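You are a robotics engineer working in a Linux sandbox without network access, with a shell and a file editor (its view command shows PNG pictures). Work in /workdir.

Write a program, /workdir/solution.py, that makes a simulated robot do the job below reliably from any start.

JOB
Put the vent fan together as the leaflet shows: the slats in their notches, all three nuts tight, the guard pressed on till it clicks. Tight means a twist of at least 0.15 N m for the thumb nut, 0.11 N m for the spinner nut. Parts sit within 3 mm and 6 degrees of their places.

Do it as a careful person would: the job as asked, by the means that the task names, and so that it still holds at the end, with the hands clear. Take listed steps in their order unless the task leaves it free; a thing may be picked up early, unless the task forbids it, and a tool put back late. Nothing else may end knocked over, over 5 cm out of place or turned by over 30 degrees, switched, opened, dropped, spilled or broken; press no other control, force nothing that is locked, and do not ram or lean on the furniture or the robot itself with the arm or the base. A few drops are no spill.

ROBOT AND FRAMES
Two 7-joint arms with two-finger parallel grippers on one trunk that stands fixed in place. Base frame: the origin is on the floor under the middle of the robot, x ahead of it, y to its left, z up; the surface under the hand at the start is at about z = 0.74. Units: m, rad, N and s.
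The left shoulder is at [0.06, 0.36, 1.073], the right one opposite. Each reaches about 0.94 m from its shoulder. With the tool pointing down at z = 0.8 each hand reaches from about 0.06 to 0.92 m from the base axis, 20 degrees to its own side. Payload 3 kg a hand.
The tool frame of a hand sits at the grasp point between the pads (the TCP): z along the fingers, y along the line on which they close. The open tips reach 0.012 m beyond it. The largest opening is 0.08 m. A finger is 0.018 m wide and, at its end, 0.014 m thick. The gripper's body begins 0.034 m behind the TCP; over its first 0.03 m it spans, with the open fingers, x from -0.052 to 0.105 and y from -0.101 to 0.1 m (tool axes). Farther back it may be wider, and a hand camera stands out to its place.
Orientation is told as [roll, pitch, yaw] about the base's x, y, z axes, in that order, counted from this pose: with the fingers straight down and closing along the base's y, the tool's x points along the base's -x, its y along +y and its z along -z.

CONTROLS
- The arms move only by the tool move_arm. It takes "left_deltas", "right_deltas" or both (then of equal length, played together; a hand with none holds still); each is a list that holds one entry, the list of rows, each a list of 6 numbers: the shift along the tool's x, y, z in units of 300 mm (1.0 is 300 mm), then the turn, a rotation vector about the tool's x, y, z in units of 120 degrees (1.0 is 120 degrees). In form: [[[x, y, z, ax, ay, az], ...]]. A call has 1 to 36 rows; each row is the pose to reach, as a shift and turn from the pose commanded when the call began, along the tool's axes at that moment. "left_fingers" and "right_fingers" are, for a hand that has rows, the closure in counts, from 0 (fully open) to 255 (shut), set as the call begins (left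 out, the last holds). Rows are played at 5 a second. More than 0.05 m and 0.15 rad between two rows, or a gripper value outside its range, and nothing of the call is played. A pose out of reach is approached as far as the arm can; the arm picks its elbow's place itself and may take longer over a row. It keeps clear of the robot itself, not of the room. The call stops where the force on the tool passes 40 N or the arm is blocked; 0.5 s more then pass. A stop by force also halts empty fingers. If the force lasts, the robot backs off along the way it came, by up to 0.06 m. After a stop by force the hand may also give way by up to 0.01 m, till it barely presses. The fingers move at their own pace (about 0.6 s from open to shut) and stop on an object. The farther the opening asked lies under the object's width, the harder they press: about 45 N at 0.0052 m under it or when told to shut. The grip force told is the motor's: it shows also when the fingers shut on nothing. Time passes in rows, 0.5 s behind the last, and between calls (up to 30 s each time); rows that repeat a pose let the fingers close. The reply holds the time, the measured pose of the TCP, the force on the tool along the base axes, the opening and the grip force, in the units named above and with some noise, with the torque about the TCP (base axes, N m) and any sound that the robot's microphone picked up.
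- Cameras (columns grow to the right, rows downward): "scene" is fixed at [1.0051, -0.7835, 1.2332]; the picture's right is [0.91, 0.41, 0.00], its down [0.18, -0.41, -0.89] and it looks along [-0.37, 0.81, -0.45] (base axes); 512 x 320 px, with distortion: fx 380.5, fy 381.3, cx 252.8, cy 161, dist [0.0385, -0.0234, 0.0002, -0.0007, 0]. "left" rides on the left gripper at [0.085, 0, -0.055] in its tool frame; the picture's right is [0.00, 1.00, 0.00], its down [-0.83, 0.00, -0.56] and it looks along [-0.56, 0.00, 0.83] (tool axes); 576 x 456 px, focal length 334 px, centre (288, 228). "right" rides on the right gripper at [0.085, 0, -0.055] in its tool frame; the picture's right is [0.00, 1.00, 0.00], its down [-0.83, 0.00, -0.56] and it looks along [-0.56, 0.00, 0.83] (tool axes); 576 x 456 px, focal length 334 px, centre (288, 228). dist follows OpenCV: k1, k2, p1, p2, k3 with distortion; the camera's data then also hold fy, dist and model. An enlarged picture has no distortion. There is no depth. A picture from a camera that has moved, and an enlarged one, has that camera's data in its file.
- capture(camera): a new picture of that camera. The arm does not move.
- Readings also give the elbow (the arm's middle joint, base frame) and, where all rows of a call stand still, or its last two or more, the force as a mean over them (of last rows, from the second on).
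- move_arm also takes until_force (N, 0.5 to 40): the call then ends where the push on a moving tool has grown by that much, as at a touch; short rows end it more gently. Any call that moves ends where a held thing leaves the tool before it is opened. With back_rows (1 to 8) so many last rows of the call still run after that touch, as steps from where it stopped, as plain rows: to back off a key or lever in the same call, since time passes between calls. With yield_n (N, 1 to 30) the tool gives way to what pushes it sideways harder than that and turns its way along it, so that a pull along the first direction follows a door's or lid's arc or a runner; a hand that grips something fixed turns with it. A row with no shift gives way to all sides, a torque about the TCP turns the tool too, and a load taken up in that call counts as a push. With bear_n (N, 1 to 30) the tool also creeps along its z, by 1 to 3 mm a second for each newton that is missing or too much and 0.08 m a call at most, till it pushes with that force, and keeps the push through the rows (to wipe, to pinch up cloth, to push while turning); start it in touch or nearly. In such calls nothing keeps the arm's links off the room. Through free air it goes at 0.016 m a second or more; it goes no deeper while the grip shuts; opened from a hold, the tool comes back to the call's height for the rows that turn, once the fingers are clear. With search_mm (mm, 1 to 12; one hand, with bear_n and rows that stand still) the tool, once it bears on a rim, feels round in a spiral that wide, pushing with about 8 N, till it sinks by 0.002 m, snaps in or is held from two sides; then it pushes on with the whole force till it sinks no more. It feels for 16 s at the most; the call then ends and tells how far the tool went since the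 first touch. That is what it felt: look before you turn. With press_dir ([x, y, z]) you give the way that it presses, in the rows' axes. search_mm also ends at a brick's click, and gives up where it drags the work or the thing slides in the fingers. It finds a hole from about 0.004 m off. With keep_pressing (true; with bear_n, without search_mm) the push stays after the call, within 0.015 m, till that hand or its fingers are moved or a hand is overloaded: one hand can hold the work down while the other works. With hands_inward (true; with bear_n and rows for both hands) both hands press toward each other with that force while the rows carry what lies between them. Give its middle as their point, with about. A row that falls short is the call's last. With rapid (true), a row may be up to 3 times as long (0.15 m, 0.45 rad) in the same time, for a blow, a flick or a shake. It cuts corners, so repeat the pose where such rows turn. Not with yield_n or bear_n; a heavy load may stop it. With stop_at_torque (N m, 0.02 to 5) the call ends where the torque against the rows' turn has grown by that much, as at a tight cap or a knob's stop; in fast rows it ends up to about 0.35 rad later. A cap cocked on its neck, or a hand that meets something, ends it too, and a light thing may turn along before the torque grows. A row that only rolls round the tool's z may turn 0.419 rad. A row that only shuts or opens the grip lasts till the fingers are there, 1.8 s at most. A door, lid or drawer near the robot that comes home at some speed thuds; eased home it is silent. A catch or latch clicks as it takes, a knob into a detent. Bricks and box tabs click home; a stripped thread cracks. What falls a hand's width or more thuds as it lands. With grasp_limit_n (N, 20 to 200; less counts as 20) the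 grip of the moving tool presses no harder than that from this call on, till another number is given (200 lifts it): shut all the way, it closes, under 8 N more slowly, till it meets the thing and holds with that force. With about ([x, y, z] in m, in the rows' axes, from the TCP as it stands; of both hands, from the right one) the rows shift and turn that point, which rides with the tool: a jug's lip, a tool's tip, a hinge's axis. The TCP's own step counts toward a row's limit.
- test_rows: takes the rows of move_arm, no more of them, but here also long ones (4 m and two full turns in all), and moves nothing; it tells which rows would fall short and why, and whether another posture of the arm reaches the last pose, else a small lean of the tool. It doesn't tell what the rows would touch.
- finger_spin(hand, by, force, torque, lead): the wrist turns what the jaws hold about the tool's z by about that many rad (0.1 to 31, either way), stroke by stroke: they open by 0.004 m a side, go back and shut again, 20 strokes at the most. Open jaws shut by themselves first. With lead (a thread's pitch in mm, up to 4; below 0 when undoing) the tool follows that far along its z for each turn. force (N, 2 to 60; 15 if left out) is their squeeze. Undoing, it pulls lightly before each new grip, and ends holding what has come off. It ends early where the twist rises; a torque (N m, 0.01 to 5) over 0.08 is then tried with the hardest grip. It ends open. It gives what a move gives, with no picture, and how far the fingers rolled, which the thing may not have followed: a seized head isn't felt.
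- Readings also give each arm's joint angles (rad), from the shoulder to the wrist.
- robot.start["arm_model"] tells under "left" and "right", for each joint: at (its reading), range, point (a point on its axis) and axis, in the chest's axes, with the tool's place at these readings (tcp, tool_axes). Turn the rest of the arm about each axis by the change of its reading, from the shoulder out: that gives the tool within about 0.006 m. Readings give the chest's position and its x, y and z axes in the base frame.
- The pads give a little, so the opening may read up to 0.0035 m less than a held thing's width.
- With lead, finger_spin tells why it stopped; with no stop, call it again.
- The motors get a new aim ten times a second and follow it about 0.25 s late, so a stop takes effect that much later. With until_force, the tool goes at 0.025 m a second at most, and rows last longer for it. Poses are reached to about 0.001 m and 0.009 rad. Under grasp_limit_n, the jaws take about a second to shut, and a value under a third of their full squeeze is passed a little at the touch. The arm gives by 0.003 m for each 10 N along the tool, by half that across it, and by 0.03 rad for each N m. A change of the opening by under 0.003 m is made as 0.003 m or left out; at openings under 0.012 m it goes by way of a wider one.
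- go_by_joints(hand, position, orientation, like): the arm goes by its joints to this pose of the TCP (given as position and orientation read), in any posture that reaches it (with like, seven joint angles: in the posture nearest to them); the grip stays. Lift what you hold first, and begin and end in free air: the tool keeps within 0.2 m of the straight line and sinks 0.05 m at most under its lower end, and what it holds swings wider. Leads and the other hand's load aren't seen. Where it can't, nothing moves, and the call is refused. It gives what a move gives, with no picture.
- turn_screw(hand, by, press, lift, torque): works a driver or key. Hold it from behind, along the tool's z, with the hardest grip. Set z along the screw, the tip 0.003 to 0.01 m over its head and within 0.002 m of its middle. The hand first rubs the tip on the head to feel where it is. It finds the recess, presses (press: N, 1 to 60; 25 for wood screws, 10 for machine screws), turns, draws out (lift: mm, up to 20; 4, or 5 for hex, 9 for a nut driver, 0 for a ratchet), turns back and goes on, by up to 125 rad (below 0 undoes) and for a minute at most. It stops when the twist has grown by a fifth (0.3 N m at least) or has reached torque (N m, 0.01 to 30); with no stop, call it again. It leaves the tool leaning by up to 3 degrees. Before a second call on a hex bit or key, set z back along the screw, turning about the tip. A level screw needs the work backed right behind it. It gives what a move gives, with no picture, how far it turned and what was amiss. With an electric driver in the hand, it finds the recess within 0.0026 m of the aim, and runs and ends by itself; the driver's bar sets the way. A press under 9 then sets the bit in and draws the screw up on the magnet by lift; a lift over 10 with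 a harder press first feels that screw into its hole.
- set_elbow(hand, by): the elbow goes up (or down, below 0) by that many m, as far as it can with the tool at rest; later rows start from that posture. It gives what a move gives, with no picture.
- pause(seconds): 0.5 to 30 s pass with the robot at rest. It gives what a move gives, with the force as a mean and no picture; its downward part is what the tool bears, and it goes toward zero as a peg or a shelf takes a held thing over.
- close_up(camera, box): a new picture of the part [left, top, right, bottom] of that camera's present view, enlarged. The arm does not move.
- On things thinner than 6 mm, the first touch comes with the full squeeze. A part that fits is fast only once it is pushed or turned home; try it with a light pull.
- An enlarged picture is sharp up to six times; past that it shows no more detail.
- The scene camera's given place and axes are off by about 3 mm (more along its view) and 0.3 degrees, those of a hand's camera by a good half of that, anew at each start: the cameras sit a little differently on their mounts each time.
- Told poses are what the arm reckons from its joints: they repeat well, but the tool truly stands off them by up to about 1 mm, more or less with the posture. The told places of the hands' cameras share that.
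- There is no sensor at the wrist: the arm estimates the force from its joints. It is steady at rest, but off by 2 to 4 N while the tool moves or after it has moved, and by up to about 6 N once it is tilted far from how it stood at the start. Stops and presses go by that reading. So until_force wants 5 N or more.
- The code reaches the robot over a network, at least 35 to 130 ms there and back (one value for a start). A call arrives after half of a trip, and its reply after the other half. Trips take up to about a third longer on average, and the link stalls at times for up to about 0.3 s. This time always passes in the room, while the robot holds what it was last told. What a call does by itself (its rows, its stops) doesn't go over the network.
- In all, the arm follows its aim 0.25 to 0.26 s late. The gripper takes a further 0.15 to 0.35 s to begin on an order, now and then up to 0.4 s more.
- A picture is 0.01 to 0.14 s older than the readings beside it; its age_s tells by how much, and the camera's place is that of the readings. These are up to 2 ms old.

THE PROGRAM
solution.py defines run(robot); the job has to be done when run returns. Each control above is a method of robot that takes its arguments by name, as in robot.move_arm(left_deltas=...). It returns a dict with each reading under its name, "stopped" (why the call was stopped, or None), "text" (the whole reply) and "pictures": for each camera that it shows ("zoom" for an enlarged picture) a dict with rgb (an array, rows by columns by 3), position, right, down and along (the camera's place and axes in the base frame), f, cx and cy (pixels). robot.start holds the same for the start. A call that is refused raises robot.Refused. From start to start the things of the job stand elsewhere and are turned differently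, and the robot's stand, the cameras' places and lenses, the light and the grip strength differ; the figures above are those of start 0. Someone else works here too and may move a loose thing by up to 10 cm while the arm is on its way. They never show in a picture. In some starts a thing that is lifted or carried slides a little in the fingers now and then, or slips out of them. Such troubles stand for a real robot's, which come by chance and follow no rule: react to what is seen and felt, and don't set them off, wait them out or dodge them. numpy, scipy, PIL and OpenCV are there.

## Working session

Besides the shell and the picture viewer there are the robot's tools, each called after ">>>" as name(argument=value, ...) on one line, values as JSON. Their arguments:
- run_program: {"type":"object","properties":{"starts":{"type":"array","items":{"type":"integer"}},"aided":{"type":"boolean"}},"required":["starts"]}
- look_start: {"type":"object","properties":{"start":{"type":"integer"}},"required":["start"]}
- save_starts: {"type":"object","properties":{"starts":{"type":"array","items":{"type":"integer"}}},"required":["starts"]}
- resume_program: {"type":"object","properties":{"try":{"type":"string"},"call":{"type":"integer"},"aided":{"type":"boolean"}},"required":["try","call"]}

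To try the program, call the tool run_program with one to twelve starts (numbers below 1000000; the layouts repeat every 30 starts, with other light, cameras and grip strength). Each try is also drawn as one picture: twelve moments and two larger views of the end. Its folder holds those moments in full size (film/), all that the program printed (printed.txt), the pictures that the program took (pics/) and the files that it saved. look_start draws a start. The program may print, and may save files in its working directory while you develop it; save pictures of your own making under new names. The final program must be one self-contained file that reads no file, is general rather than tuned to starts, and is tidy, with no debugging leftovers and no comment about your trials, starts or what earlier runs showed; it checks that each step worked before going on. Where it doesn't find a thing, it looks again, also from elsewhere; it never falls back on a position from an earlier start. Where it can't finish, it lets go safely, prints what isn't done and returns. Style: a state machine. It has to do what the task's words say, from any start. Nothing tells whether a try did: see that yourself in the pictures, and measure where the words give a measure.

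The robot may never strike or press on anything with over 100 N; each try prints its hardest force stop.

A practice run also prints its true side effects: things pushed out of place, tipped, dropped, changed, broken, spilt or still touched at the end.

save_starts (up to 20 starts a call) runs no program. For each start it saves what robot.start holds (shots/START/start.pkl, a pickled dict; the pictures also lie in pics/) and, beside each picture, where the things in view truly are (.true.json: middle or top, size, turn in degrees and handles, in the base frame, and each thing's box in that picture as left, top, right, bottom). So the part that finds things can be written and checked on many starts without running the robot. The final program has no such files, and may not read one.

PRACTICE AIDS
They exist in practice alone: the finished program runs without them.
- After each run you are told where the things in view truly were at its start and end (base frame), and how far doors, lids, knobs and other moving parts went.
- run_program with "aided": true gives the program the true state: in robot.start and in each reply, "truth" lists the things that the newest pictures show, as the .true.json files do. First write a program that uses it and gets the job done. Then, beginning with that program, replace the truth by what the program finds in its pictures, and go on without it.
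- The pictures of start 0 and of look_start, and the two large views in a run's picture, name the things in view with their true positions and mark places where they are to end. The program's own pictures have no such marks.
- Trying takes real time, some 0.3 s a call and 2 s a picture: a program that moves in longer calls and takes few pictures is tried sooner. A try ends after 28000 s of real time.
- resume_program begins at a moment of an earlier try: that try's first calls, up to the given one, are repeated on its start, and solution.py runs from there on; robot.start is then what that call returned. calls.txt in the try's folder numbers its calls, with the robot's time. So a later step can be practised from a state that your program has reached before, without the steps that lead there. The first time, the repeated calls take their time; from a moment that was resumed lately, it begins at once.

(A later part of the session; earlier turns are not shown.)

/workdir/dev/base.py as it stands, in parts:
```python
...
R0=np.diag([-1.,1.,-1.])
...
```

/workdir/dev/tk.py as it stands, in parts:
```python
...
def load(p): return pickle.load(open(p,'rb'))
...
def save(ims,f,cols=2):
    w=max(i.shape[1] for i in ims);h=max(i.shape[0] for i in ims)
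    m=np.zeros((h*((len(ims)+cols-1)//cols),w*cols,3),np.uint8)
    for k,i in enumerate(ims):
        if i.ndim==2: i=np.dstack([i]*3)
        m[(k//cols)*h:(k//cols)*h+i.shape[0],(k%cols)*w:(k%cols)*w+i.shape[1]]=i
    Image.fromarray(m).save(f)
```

>>> run_program(starts=[0,10,3,5], aided=true)

```text
start 0: the program ran to its end; ended at 95 s after 84 calls; force stops 0; side effects: none; picture: runs/017_start0/film.png
truly, at the start (base frame, m): louvre frame middle [0.644, -0.014, 0.755], turned 90.0 degrees; louvre slat middle [0.711, 0.174, 0.749], turned -178.0 degrees; louvre slat middle [0.71, 0.229, 0.749], turned -178.0 degrees; louvre slat middle [0.708, 0.284, 0.749], turned -178.0 degrees; louvre slat middle [0.707, 0.339, 0.749], turned -178.0 degrees; motor housing middle [0.592, -0.295, 0.78], turned 90.0 degrees; fan wheel middle [0.559, 0.321, 0.755], turned 92.0 degrees; thumb nut middle [0.725, -0.37, 0.752], turned 90.0 degrees; thumb nut middle [0.725, -0.3, 0.752], turned 90.0 degrees; spinner nut middle [0.725, -0.225, 0.753], turned 90.0 degrees; finger guard middle [0.563, 0.193, 0.765], turned 92.0 degrees; fan leaflet middle [0.372, -0.037, 0.873], turned 89.0 degrees; fan housing tray middle [0.64, -0.295, 0.747], turned 90.0 degrees; slat tray middle [0.641, 0.255, 0.747], turned 92.0 degrees
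truly, at the end (base frame, m): louvre frame middle [0.644, -0.014, 0.755], turned 90.0 degrees; louvre slat middle [0.711, 0.174, 0.749], turned -178.0 degrees; louvre slat middle [0.71, 0.229, 0.749], turned -178.0 degrees; louvre slat middle [0.708, 0.284, 0.749], turned -178.0 degrees; louvre slat middle [0.707, 0.339, 0.749], turned -178.0 degrees; motor housing middle [0.592, -0.295, 0.78], turned 90.0 degrees; fan wheel middle [0.559, 0.321, 0.755], turned 92.0 degrees; thumb nut middle [0.725, -0.37, 0.752], turned 90.0 degrees; thumb nut middle [0.725, -0.3, 0.752], turned 90.0 degrees; spinner nut middle [0.725, -0.225, 0.753], turned 90.0 degrees; finger guard middle [0.563, 0.193, 0.765], turned 92.0 degrees; slat tray middle [0.641, 0.255, 0.747], turned 92.0 degrees; fan leaflet middle [0.372, -0.037, 0.873], turned 89.0 degrees; fan housing tray middle [0.64, -0.295, 0.747], turned 90.0 degrees
6] o=[0.004, -0.002, 1.564] F=[0.7, 2.0, -0.2] T=[-0.35, 0.11, 0.01] el=[0.2489, -0.258, 1.319] op=0.02 g=0.1 
move_arm left t=88.3 p=[0.6008, 0.3015, 0.9002] o=[0.004, 0.002, -1.567] F=[-1.8, 1.4, -2.0] T=[-0.17, -0.29, 0.01] el=[0.215, 0.35, 1.3601] op=0.02 g=0.0 
move_arm right t=89.9 p=[0.6015, -0.093, 0.8596] o=[-0.002, -0.002, 1.012] F=[1.9, 0.6, 0.2] T=[-0.12, 0.23, 0.14] el=[0.2438, -0.2482, 1.318] op=0.02 g=0.0 
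CLEAR 58 -90 0 every row is in reach
CLEAR 58 -90 10 every row is in reach
CLEAR 58 -90 20 every row is in reach
CLEAR 58 -90 30 every row is in reach
CLEAR 58 90 0 left hand would fall short: row 13, 14, 15, 16, 17, 18, 19, 20 (row 13: the arm would meet the other arm; short by 0.01 m and 0.0 rad; no clear posture reaches 
CLEAR 58 90 10 left hand would fall short: row 17, 18, 19, 20 (row 17: the arm would meet the other arm; short by 0.01 m and 0.0 rad; another posture of the arm reaches the la
CLEAR 58 90 20 every row is in reach
CLEAR 58 90 30 every row is in reach
move_arm right t=92.0 p=[0.6006, -0.0929, 0.86] o=[0.005, 0.002, 1.574] F=[1.2, 0.0, -1.7] T=[-0.07, 0.18, -0.01] el=[0.2501, -0.2603, 1.3187] op=0.02 g=0.1 
CLEAR 90 -90 0 every row is in reach
CLEAR 90 -90 10 every row is in reach
CLEAR 90 -90 20 every row is in reach
CLEAR 90 -90 30 every row is in reach
CLEAR 90 90 0 left hand would fall short: row 14, 15, 16, 17, 18, 19, 20 (row 14: the arm would meet the other arm; short by 0.01 m and 0.0 rad; no clear posture reaches the 
CLEAR 90 90 10 left hand would fall short: row 18, 19, 20 (row 18: the arm would meet the other arm; short by 0.01 m and 0.0 rad; another posture of the arm reaches the last p
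CLEAR 90 90 20 every row is in reach
CLEAR 90 90 30 every row is in reach
move_arm right t=94.2 p=[0.601, -0.0934, 0.8603] o=[-0.003, -0.002, 2.129] F=[1.1, 1.6, 1.4] T=[-0.27, 0.22, -0.1] el=[0.254, -0.2702, 1.3201] op=0.02 g=0.1 
CLEAR 122 -90 0 every row is in reach
CLEAR 122 -90 10 every row is in reach
CLEAR 122 -90 20 every row is in reach
CLEAR 122 -90 30 every row is in reach
CLEAR 122 90 0 left hand would fall short: row 13, 14, 15, 16, 17, 18, 19, 20 (row 13: the arm would meet the other arm; short by 0.009 m and 0.0 rad; another posture of the a
CLEAR 122 90 10 left hand would fall short: row 18, 19, 20 (row 18: the arm would meet the other arm; short by 0.01 m and 0.0 rad; another posture of the arm reaches the last p
CLEAR 122 90 20 every row is in reach
CLEAR 122 90 30 every row is in reach
wall 1798812308.007826

start 10: the program ran to its end; ended at 91 s after 84 calls; force stops 0; side effects: none; picture: runs/017_start10/film.png
truly, at the start (base frame, m): louvre frame middle [0.76, 0.07, 0.755], turned 90.0 degrees; louvre slat middle [0.809, 0.238, 0.749], turned 175.0 degrees; louvre slat middle [0.814, 0.293, 0.749], turned 175.0 degrees; louvre slat middle [0.818, 0.348, 0.749], turned 175.0 degrees; louvre slat middle [0.823, 0.402, 0.749], turned 175.0 degrees; motor housing middle [0.684, -0.212, 0.78], turned 87.0 degrees; fan wheel middle [0.674, 0.4, 0.755], turned 85.0 degrees; thumb nut middle [0.813, -0.294, 0.752], turned 87.0 degrees; thumb nut middle [0.817, -0.224, 0.752], turned 87.0 degrees; spinner nut middle [0.821, -0.149, 0.753], turned 87.0 degrees; finger guard middle [0.663, 0.273, 0.765], turned 85.0 degrees; slat tray middle [0.748, 0.326, 0.747], turned 85.0 degrees; fan leaflet middle [0.463, 0.061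, 0.873], turned 92.0 degrees
truly, at the end (base frame, m): louvre frame middle [0.76, 0.07, 0.755], turned 90.0 degrees; louvre slat middle [0.809, 0.238, 0.749], turned 175.0 degrees; louvre slat middle [0.814, 0.293, 0.749], turned 175.0 degrees; louvre slat middle [0.818, 0.348, 0.749], turned 175.0 degrees; louvre slat middle [0.823, 0.402, 0.749], turned 175.0 degrees; motor housing middle [0.684, -0.212, 0.78], turned 87.0 degrees; fan wheel middle [0.674, 0.4, 0.755], turned 85.0 degrees; thumb nut middle [0.813, -0.294, 0.752], turned 87.0 degrees; thumb nut middle [0.817, -0.224, 0.752], turned 87.0 degrees; spinner nut middle [0.821, -0.149, 0.753], turned 87.0 degrees; finger guard middle [0.663, 0.273, 0.765], turned 85.0 degrees; slat tray middle [0.748, 0.326, 0.747], turned 85.0 degrees; fan housing tray middle [0.732, -0.214, 0.747], turned 87.0 degrees; fan leaflet middle [0.463, 0.061, 0.873], turned 92.0 degrees; folded white t-shirt middle [0.834, -0.35, 0.588], turned 89.0 degrees; clothes tray middle [0.88, -0.35, 0.583], turned 90.0 degrees
 0.8602] o=[0.0, 0.0, 1.571] F=[1.2, -3.3, -0.9] T=[0.34, 0.0, 0.02] el=[0.3191, -0.3041, 1.2629] op=0.02 g=0.0 
move_arm left t=84.9 p=[0.692, 0.2996, 0.8994] o=[-0.003, 0.003, -1.567] F=[0.8, 2.0, 1.0] T=[-0.13, 0.16, 0.06] el=[0.2781, 0.367, 1.3157] op=0.02 g=0.0 
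move_arm right t=86.5 p=[0.6922, -0.0936, 0.8603] o=[0.0, 0.003, 1.012] F=[-0.2, -2.4, 1.1] T=[0.36, -0.12, 0.15] el=[0.3141, -0.2891, 1.2661] op=0.02 g=0.1 
CLEAR 58 -90 0 every row is in reach
CLEAR 58 -90 10 every row is in reach
CLEAR 58 -90 20 every row is in reach
CLEAR 58 -90 30 every row is in reach
CLEAR 58 90 0 left hand would fall short: row 15, 16, 17, 18, 19, 20 (row 15: the arm would meet the other arm; short by 0.01 m and 0.0 rad; no clear posture reaches the last
CLEAR 58 90 10 left hand would fall short: row 19, 20 (row 19: the arm would meet the other arm; short by 0.01 m and 0.0 rad; no clear posture reaches the last pose from here;
CLEAR 58 90 20 every row is in reach
CLEAR 58 90 30 every row is in reach
move_arm right t=88.5 p=[0.6918, -0.0915, 0.8591] o=[-0.003, 0.005, 1.576] F=[2.3, -1.3, 0.7] T=[0.21, 0.1, -0.07] el=[0.319, -0.302, 1.2629] op=0.02 g=0.0 
CLEAR 90 -90 0 every row is in reach
CLEAR 90 -90 10 every row is in reach
CLEAR 90 -90 20 every row is in reach
CLEAR 90 -90 30 every row is in reach
CLEAR 90 90 0 left hand would fall short: row 16, 17, 18, 19, 20 (row 16: the arm would meet the other arm; short by 0.01 m and 0.0 rad; no clear posture reaches the last pos
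CLEAR 90 90 10 left hand would fall short: row 19, 20 (row 19: the arm would meet the other arm; short by 0.01 m and 0.0 rad; no clear posture reaches the last pose from here;
CLEAR 90 90 20 every row is in reach
CLEAR 90 90 30 every row is in reach
move_arm right t=90.4 p=[0.6922, -0.0935, 0.8604] o=[0.0, -0.004, 2.127] F=[0.9, -1.1, 0.2] T=[0.18, -0.04, 0.02] el=[0.325, -0.3179, 1.2589] op=0.02 g=0.1 
CLEAR 122 -90 0 every row is in reach
CLEAR 122 -90 10 every row is in reach
CLEAR 122 -90 20 every row is in reach
CLEAR 122 -90 30 every row is in reach
CLEAR 122 90 0 left hand would fall short: row 16, 17, 18, 19, 20 (row 16: the arm would meet the other arm; short by 0.01 m and 0.0 rad; no clear posture reaches the last pos
CLEAR 122 90 10 left hand would fall short: row 20 (row 20: the arm would meet the other arm; short by 0.01 m and 0.0 rad; no clear posture reaches the last pose from here; it 
CLEAR 122 90 20 every row is in reach
CLEAR 122 90 30 every row is in reach
wall 1798812306.0543869

start 3: the program ran to its end; ended at 98 s after 84 calls; force stops 0; side effects: none; picture: runs/017_start3/film.png
truly, at the start (base frame, m): louvre frame middle [0.536, -0.001, 0.755], turned -5.0 degrees; louvre slat middle [0.664, 0.211, 0.749], turned 178.0 degrees; louvre slat middle [0.666, 0.266, 0.749], turned 178.0 degrees; louvre slat middle [0.667, 0.321, 0.749], turned 178.0 degrees; louvre slat middle [0.669, 0.376, 0.749], turned 178.0 degrees; motor housing middle [0.533, -0.255, 0.78], turned 93.0 degrees; fan wheel middle [0.52, 0.365, 0.755], turned 88.0 degrees; thumb nut middle [0.669, -0.323, 0.752], turned 93.0 degrees; thumb nut middle [0.666, -0.253, 0.752], turned 93.0 degrees; spinner nut middle [0.662, -0.178, 0.753],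 turned 93.0 degrees; finger guard middle [0.517, 0.237, 0.765], turned 88.0 degrees; slat tray middle [0.598, 0.295, 0.747], turned 88.0 degrees; fan housing tray middle [0.581, -0.253, 0.747], turned 93.0 degrees; fan leaflet middle [0.315, 0.056, 0.873], turned 90.0 degrees
truly, at the end (base frame, m): louvre frame middle [0.536, -0.001, 0.755], turned -5.0 degrees; louvre slat middle [0.664, 0.211, 0.749], turned 178.0 degrees; louvre slat middle [0.666, 0.266, 0.749], turned 178.0 degrees; louvre slat middle [0.667, 0.321, 0.749], turned 178.0 degrees; louvre slat middle [0.669, 0.376, 0.749], turned 178.0 degrees; motor housing middle [0.533, -0.255, 0.78], turned 93.0 degrees; fan wheel middle [0.52, 0.365, 0.755], turned 88.0 degrees; thumb nut middle [0.669, -0.323, 0.752], turned 93.0 degrees; thumb nut middle [0.666, -0.253, 0.752], turned 93.0 degrees; spinner nut middle [0.662, -0.178, 0.753], turned 93.0 degrees; finger guard middle [0.517, 0.237, 0.765], turned 88.0 degrees; slat tray middle [0.598, 0.295, 0.747], turned 88.0 degrees; fan housing tray middle [0.581, -0.253, 0.747], turned 93.0 degrees; fan leaflet middle [0.315, 0.056, 0.873], turned 90.0 degrees
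] o=[0.002, -0.002, 1.565] F=[0.8, -1.2, -0.4] T=[-0.01, 0.2, 0.06] el=[0.254, -0.269, 1.32] op=0.0201 g=0.1 
move_arm left t=89.6 p=[0.6001, 0.3001, 0.9004] o=[0.0, -0.003, -1.567] F=[-1.7, 0.2, -2.0] T=[0.01, 0.07, 0.13] el=[0.2139, 0.3462, 1.3599] op=0.0201 g=0.2 
move_arm right t=91.3 p=[0.6, -0.093, 0.8601] o=[-0.002, -0.002, 1.009] F=[0.2, -0.9, -0.4] T=[0.16, 0.08, 0.0] el=[0.248, -0.259, 1.3198] op=0.0201 g=0.0 
CLEAR 58 -90 0 every row is in reach
CLEAR 58 -90 10 every row is in reach
CLEAR 58 -90 20 every row is in reach
CLEAR 58 -90 30 every row is in reach
CLEAR 58 90 0 left hand would fall short: row 14, 15, 16, 17, 18, 19, 20 (row 14: the arm would meet the other arm; short by 0.009 m and 0.0 rad; no clear posture reaches the
CLEAR 58 90 10 left hand would fall short: row 17, 18, 19, 20 (row 17: the arm would meet the other arm; short by 0.01 m and 0.0 rad; another posture of the arm reaches the la
CLEAR 58 90 20 every row is in reach
CLEAR 58 90 30 every row is in reach
move_arm right t=94.0 p=[0.6, -0.0927, 0.8603] o=[-0.003, 0.002, 1.581] F=[0.0, -1.8, -0.1] T=[0.25, 0.01, -0.03] el=[0.254, -0.271, 1.3199] op=0.0201 g=0.0 
CLEAR 90 -90 0 every row is in reach
CLEAR 90 -90 10 every row is in reach
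CLEAR 90 -90 20 every row is in reach
CLEAR 90 -90 30 every row is in reach
CLEAR 90 90 0 left hand would fall short: row 14, 15, 16, 17, 18, 19, 20 (row 14: the arm would meet the other arm; short by 0.009 m and 0.0 rad; another posture of the arm r
CLEAR 90 90 10 left hand would fall short: row 18, 19, 20 (row 18: the arm would meet the other arm; short by 0.01 m and 0.0 rad; another posture of the arm reaches the last p
CLEAR 90 90 20 every row is in reach
CLEAR 90 90 30 every row is in reach
move_arm right t=96.7 p=[0.5997, -0.0934, 0.8602] o=[0.0, -0.002, 2.124] F=[-0.4, -0.9, 0.6] T=[0.24, -0.1, 0.12] el=[0.2609, -0.284, 1.319] op=0.0201 g=0.0 
CLEAR 122 -90 0 every row is in reach
CLEAR 122 -90 10 every row is in reach
CLEAR 122 -90 20 every row is in reach
CLEAR 122 -90 30 every row is in reach
CLEAR 122 90 0 left hand would fall short: row 15, 16, 17, 18, 19, 20 (row 15: the arm would meet the other arm; short by 0.01 m and 0.0 rad; another posture of the arm reache
CLEAR 122 90 10 left hand would fall short: row 19, 20 (row 19: the arm would meet the other arm; short by 0.01 m and 0.0 rad; another posture of the arm reaches the last pose)
CLEAR 122 90 20 every row is in reach
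CLEAR 122 90 30 every row is in reach
wall 1798812311.7628987

start 5: the program ran to its end; ended at 94 s after 84 calls; force stops 0; side effects: none; picture: runs/017_start5/film.png
truly, at the start (base frame, m): louvre frame middle [0.646, 0.097, 0.755], turned 94.0 degrees; louvre slat middle [0.733, 0.261, 0.749], turned -176.0 degrees; louvre slat middle [0.729, 0.316, 0.749], turned -176.0 degrees; louvre slat middle [0.725, 0.371, 0.749], turned -176.0 degrees; louvre slat middle [0.721, 0.425, 0.749], turned -176.0 degrees; motor housing middle [0.582, -0.199, 0.78], turned 90.0 degrees; fan wheel middle [0.575, 0.4, 0.755], turned 94.0 degrees; thumb nut middle [0.716, -0.274, 0.752], turned 90.0 degrees; thumb nut middle [0.715, -0.204, 0.752], turned 90.0 degrees; spinner nut middle [0.715, -0.129, 0.753], turned 90.0 degrees; finger guard middle [0.584, 0.273, 0.765], turned 94.0 degrees; slat tray middle [0.66, 0.338, 0.747], turned 94.0 degrees; fan housing tray middle [0.63, -0.199, 0.747], turned 90.0 degrees; fan leaflet middle [0.374, 0.038, 0.873], turned 90.0 degrees
truly, at the end (base frame, m): louvre frame middle [0.646, 0.097, 0.755], turned 94.0 degrees; louvre slat middle [0.733, 0.261, 0.749], turned -176.0 degrees; louvre slat middle [0.729, 0.316, 0.749], turned -176.0 degrees; louvre slat middle [0.725, 0.371, 0.749], turned -176.0 degrees; louvre slat middle [0.721, 0.425, 0.749], turned -176.0 degrees; motor housing middle [0.582, -0.199, 0.78], turned 90.0 degrees; fan wheel middle [0.575, 0.4, 0.755], turned 94.0 degrees; thumb nut middle [0.716, -0.274, 0.752], turned 90.0 degrees; thumb nut middle [0.715, -0.204, 0.752], turned 90.0 degrees; spinner nut middle [0.715, -0.129, 0.753], turned 90.0 degrees; finger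 guard middle [0.584, 0.273, 0.765], turned 94.0 degrees; fan housing tray middle [0.63, -0.199, 0.747], turned 90.0 degrees; slat tray middle [0.66, 0.338, 0.747], turned 94.0 degrees; fan leaflet middle [0.374, 0.038, 0.873], turned 90.0 degrees
7, 0.8599] o=[0.0, 0.002, 1.569] F=[0.7, -0.2, 2.0] T=[0.0, -0.18, 0.03] el=[0.2561, -0.2688, 1.3179] op=0.02 g=0.1 
move_arm left t=87.8 p=[0.6035, 0.3007, 0.9003] o=[0.004, -0.001, -1.571] F=[-0.4, -0.2, -0.3] T=[0.05, -0.15, -0.03] el=[0.2171, 0.3529, 1.3591] op=0.02 g=0.0 
move_arm right t=89.3 p=[0.6032, -0.0931, 0.8599] o=[0.0, -0.003, 1.011] F=[1.0, 0.3, 1.1] T=[0.0, 0.08, -0.03] el=[0.2501, -0.2589, 1.319] op=0.02 g=0.0 
CLEAR 58 -90 0 every row is in reach
CLEAR 58 -90 10 every row is in reach
CLEAR 58 -90 20 every row is in reach
CLEAR 58 -90 30 every row is in reach
CLEAR 58 90 0 left hand would fall short: row 14, 15, 16, 17, 18, 19, 20 (row 14: the arm would meet the other arm; short by 0.01 m and 0.0 rad; no clear posture reaches the 
CLEAR 58 90 10 left hand would fall short: row 17, 18, 19, 20 (row 17: the arm would meet the other arm; short by 0.01 m and 0.0 rad; another posture of the arm reaches the la
CLEAR 58 90 20 every row is in reach
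CLEAR 58 90 30 every row is in reach
move_arm right t=91.5 p=[0.603, -0.0929, 0.8603] o=[0.0, 0.0, 1.573] F=[0.0, 0.2, 1.0] T=[-0.13, -0.11, 0.0] el=[0.256, -0.272, 1.3189] op=0.02 g=0.0 
CLEAR 90 -90 0 every row is in reach
CLEAR 90 -90 10 every row is in reach
CLEAR 90 -90 20 every row is in reach
CLEAR 90 -90 30 every row is in reach
CLEAR 90 90 0 left hand would fall short: row 13, 14, 15, 16, 17, 18, 19, 20 (row 13: the arm would meet the other arm; short by 0.01 m and 0.0 rad; another posture of the ar
CLEAR 90 90 10 left hand would fall short: row 18, 19, 20 (row 18: the arm would meet the other arm; short by 0.009 m and 0.0 rad; another posture of the arm reaches the last 
CLEAR 90 90 20 every row is in reach
CLEAR 90 90 30 every row is in reach
move_arm right t=93.7 p=[0.603, -0.0928, 0.8602] o=[0.0, 0.002, 2.129] F=[-0.1, -0.1, 1.7] T=[-0.08, 0.01, 0.09] el=[0.2611, -0.2801, 1.318] op=0.02 g=0.2 
CLEAR 122 -90 0 every row is in reach
CLEAR 122 -90 10 every row is in reach
CLEAR 122 -90 20 every row is in reach
CLEAR 122 -90 30 every row is in reach
CLEAR 122 90 0 left hand would fall short: row 15, 16, 17, 18, 19, 20 (row 15: the arm would meet the other arm; short by 0.01 m and 0.0 rad; another posture of the arm reache
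CLEAR 122 90 10 left hand would fall short: row 18, 19, 20 (row 18: the arm would meet the other arm; short by 0.01 m and 0.0 rad; another posture of the arm reaches the last p
CLEAR 122 90 20 every row is in reach
CLEAR 122 90 30 every row is in reach
wall 1798812309.7553926
```

```bash
cd /workdir; grep wall runs/017_start0/printed.txt; python - <<'EOF'
import pickle,numpy as np,sys,cv2
sys.path.insert(0,'dev')
from base import *
import tk
ims=[]
for s in (0,10):
  for h in('left','right'):
    for n in ['over']+[f'cal{i}' for i in range(6)]+['fing80','fing40','fing20']:
        p=tk.load(f'runs/017_start{s}/{h}_{n}.pkl'); r=p['reply']
        R=Rot.from_euler('xyz',r[h+'_orientation']).as_matrix()@R0
        d=np.array(p['position'])-r[h+'_position']
        if s==0: print(h,n,r[h+'_position'],r[h+'_orientation'],np.round(R.T@d*1000,1),np.round(R.T@p['along'],4),np.round(R.T@p['right'],4),p['f'],p['cx'],p['cy'],p['rgb'].shape,r[h+'_opening'])
        if s==10 and h=='right' or s==0 and h=='left' and n in('over','fing40'): ims.append(cv2.resize(p['rgb'],None,fx=.66,fy=.66))
tk.save(ims,'pics/m.png',4)
EOF
```

```text
wall 1798812222.2971191
wall 1798812308.007826Traceback (most recent call last):
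  File "<stdin>", line 10, in <module>
KeyError: 'left_orientation'
```

View /workdir/pics/m.png

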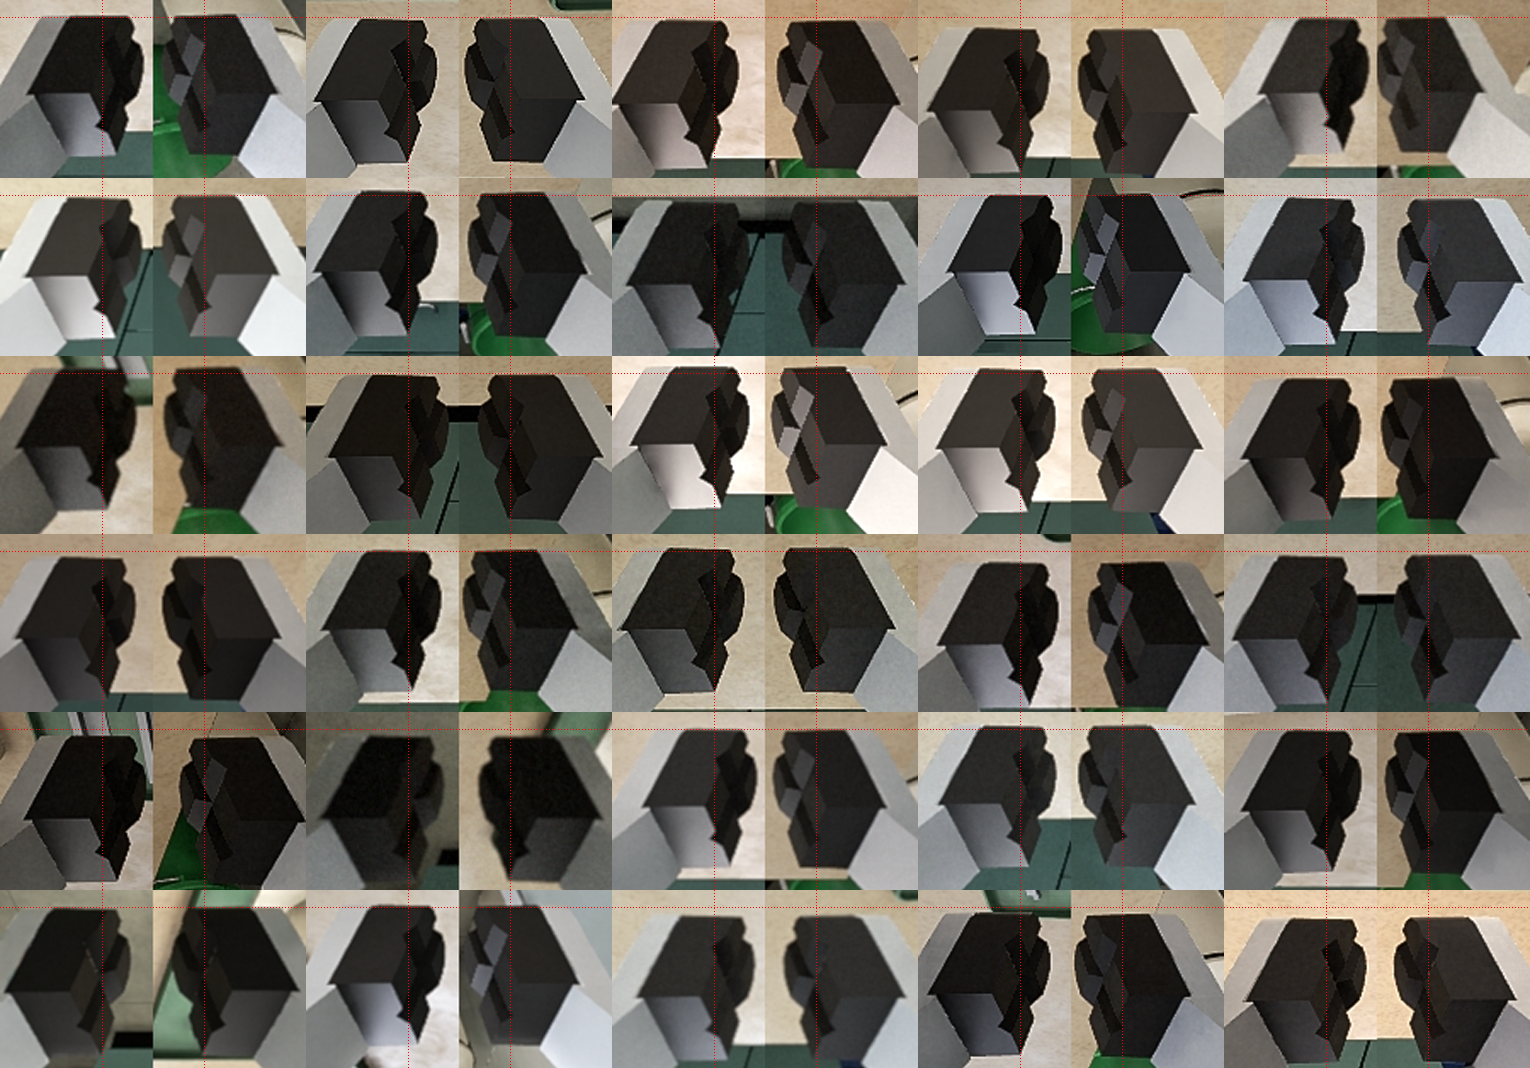

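```bash
cd /workdir; python - <<'EOF'
import pickle,numpy as np,sys,cv2
sys.path.insert(0,'dev')
from base import *
import tk
ims=[]
for s in (0,10):
  for h in('left','right'):
    for n in ['over']+[f'cal{i}' for i in range(6)]+['fing80','fing40','fing20']:
        p=tk.load(f'runs/017_start{s}/{h}_{n}.pkl'); r=p['last']
        R=Rot.from_euler('xyz',r[h+'_orientation']).as_matrix()@R0
        d=np.array(p['position'])-r[h+'_position']
        if s==0: print(h,n,r[h+'_position'],r[h+'_orientation'],np.round(R.T@d*1000,1),np.round(R.T@p['along'],4),np.round(R.T@p['right'],4),p['f'],p['cx'],p['cy'],p['rgb'].shape,r[h+'_opening'])
        if s==10 and h=='right' or s==0 and h=='left' and n in('over','fing40'): ims.append(cv2.resize(p['rgb'],None,fx=.66,fy=.66))
print({k:v for k,v in p['reply'].items() if k!='truth'}); print({k:v for k,v in p.items() if k not in('rgb','reply','last')})
tk.save(ims,'pics/m.png',4)
EOF
```

```text
left over [0.5875, 0.2352, 1.0298] [0.002, 0.002, -0.005] [ 85.1   1.  -54.6] [-5.633e-01 -3.000e-04  8.264e-01] [-1.e-04  1.e+00  3.e-04] 333.6 288.0 228.0 (456, 576, 3) 0.0799
left cal0 [0.6144, -0.0135, 0.8801] [-0.003, 0.002, -0.004] [ 85.2   0.9 -54.8] [-0.5632  0.001   0.8264] [ 1.e-03  1.e+00 -4.e-04] 333.6 288.0 228.0 (456, 576, 3) 0.0799
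left cal1 [0.6143, -0.0144, 0.8801] [0.003, 0.002, -1.562] [ 85.8  -0.1 -54.8] [-5.616e-01 -2.000e-04  8.275e-01] [-8.e-04  1.e+00 -2.e-04] 333.6 288.0 228.0 (456, 576, 3) 0.0799
left cal2 [0.6138, -0.014, 0.8801] [0.002, 0.005, -3.14] [ 85.   -0.8 -54.7] [-5.623e-01 -2.000e-04  8.269e-01] [-4.e-04  1.e+00 -0.e+00] 333.6 288.0 228.0 (456, 576, 3) 0.0799
left cal3 [0.6139, -0.0136, 0.8803] [-0.002, 0.0, -1.574] [ 85.6   0.3 -54.9] [-0.562  -0.      0.8272] [-1.3e-03  1.0e+00 -9.0e-04] 333.6 288.0 228.0 (456, 576, 3) 0.0799
left cal4 [0.6141, -0.014, 0.8799] [-0.002, 0.003, -0.004] [ 85.2   0.7 -54.9] [-5.616e-01  7.000e-04  8.273e-01] [ 1.e-04  1.e+00 -7.e-04] 333.6 288.0 228.0 (456, 576, 3) 0.0799
left cal5 [0.6137, -0.0138, 0.8799] [0.0, -0.002, 1.225] [ 84.4   0.1 -55. ] [-5.627e-01  3.000e-04  8.266e-01] [-3.e-04  1.e+00 -5.e-04] 333.6 288.0 228.0 (456, 576, 3) 0.0799
left fing80 [0.6141, -0.0142, 0.88] [0.0, 0.001, 0.0] [ 85.1   0.7 -54.7] [-5.622e-01  5.000e-04  8.270e-01] [ 1.e-04  1.e+00 -5.e-04] 421.3 288.0 168.0 (456, 576, 3) 0.0799
left fing40 [0.6141, -0.0142, 0.88] [0.0, 0.001, 0.0] [ 85.1   0.7 -54.7] [-5.622e-01  5.000e-04  8.270e-01] [ 1.e-04  1.e+00 -5.e-04] 768.5 288.0 -69.3 (456, 576, 3) 0.04
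left fing20 [0.6141, -0.0142, 0.88] [0.0, 0.001, 0.0] [ 85.1   0.7 -54.7] [-5.622e-01  5.000e-04  8.270e-01] [ 1.e-04  1.e+00 -5.e-04] 768.5 288.0 -69.3 (456, 576, 3) 0.02
right over [0.588, -0.2653, 1.0299] [0.0, 0.0, 0.0] [ 84.6  -0.1 -54.9] [-5.633e-01  2.000e-04  8.263e-01] [-8.e-04  1.e+00 -8.e-04] 333.6 288.0 228.0 (456, 576, 3) 0.0799
right cal0 [0.6145, -0.014, 0.8801] [0.0, 0.0, 0.0] [ 84.6   0.1 -54.7] [-5.630e-01  4.000e-04  8.265e-01] [-8.0e-04  1.0e+00 -1.1e-03] 333.6 288.0 228.0 (456, 576, 3) 0.0799
right cal1 [0.6142, -0.0135, 0.8804] [0.0, 0.0, 1.572] [ 84.9  -0.3 -54.5] [-0.5629 -0.0011  0.8266] [-6.e-04  1.e+00  8.e-04] 333.6 288.0 228.0 (456, 576, 3) 0.0799
right cal2 [0.6145, -0.0143, 0.8799] [0.0, 0.002, 3.142] [ 85.5  -0.3 -54.9] [-5.616e-01 -8.000e-04  8.275e-01] [-0.0013  1.     -0.    ] 333.6 288.0 228.0 (456, 576, 3) 0.0799
right cal3 [0.613, -0.0139, 0.8795] [0.0, 0.0, 1.57] [ 84.9  -0.8 -54.9] [-5.629e-01 -3.000e-04  8.266e-01] [2.e-04 1.e+00 4.e-04] 333.6 288.0 228.0 (456, 576, 3) 0.0799
right cal4 [0.6142, -0.0144, 0.8803] [0.001, 0.005, 0.002] [ 84.4   0.  -54.8] [-0.5626  0.001   0.8267] [-7.0e-04  1.0e+00 -1.6e-03] 333.6 288.0 228.0 (456, 576, 3) 0.0799
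right cal5 [0.614, -0.0137, 0.8799] [-0.002, -0.005, -1.223] [ 84.8   0.5 -54.9] [-5.621e-01  6.000e-04  8.270e-01] [-5.e-04  1.e+00 -1.e-03] 333.6 288.0 228.0 (456, 576, 3) 0.0799
right fing80 [0.6139, -0.0138, 0.8797] [0.002, -0.003, -0.002] [ 84.4   0.  -55.1] [-5.626e-01  5.000e-04  8.267e-01] [ 1.e-04  1.e+00 -6.e-04] 421.3 288.0 168.0 (456, 576, 3) 0.0799
right fing40 [0.6139, -0.0138, 0.8798] [0.002, -0.003, -0.002] [ 84.4   0.  -55.1] [-5.626e-01  5.000e-04  8.267e-01] [ 1.e-04  1.e+00 -5.e-04] 768.5 288.0 -69.3 (456, 576, 3) 0.04
right fing20 [0.6139, -0.0138, 0.8797] [0.002, -0.003, -0.002] [ 84.4   0.  -55.1] [-5.626e-01  5.000e-04  8.267e-01] [ 1.e-04  1.e+00 -5.e-04] 768.5 288.0 -69.3 (456, 576, 3) 0.02
{'stopped': None, 'text': '2.30 times; it has an f, cx and cy of its own', '2.30 times; it has an f, cx and cy of its own': ''}
{'position': array([0.6456, 0.0698, 0.9353]), 'right': array([ 0.0033,  1.    , -0.0042]), 'down': array([ 8.287e-01, -4.000e-04,  5.597e-01]), 'along': array([ 0.5597, -0.0053, -0.8286]), 'f': 768.5, 'cx': 288.0, 'cy': -69.3, 'age_s': 0.035}
```

View /workdir/pics/m.png

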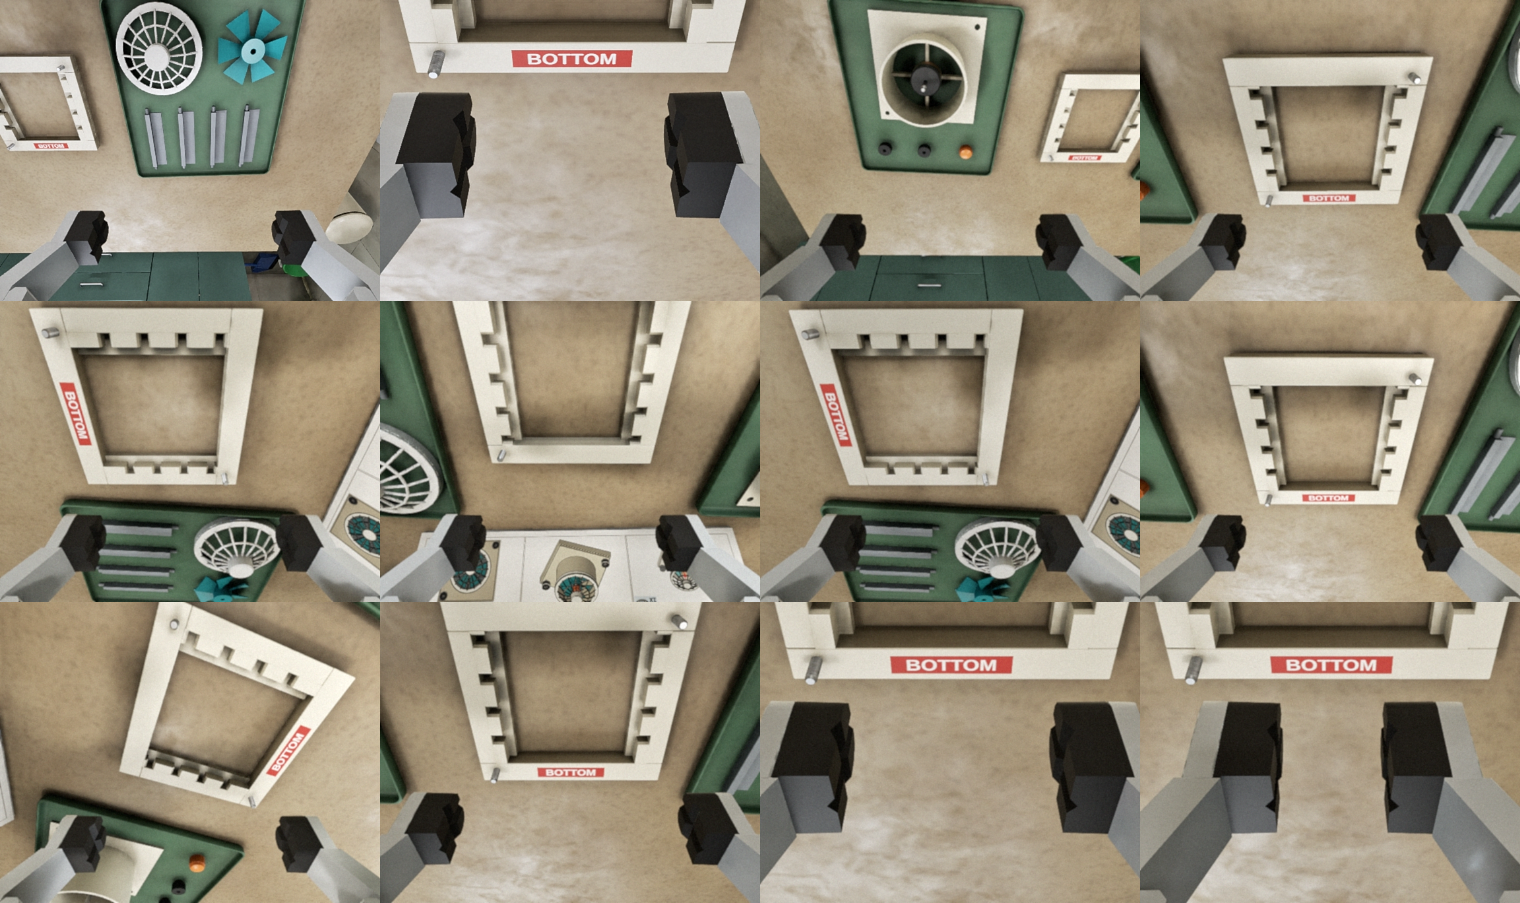

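```bash
cd /workdir; python - <<'EOF'
import pickle,numpy as np,sys,cv2
sys.path.insert(0,'dev')
import tk
ims=[]
for s,h in ((0,'right'),(3,'left')):
    p=tk.load(f'runs/017_start{s}/{h}_fing20.pkl')
    im=p['rgb'][130:370,80:500]
    im=(255*(im/255.)**0.6).astype(np.uint8)
    im=cv2.resize(im,None,fx=2.2,fy=2.2,interpolation=cv2.INTER_CUBIC)
    for u in range(80,500,20): cv2.putText(im,str(u),(int((u-80)*2.2),10),0,.35,(255,0,0)); im[::8,int((u-80)*2.2)]=(255,0,0)
    for v in range(140,370,20): cv2.putText(im,str(v),(0,int((v-130)*2.2)),0,.35,(255,0,0)); im[int((v-130)*2.2),::8]=(255,0,0)
    ims.append(im)
tk.save(ims,'pics/m.png',1)
EOF
```

```text
(no output)
```

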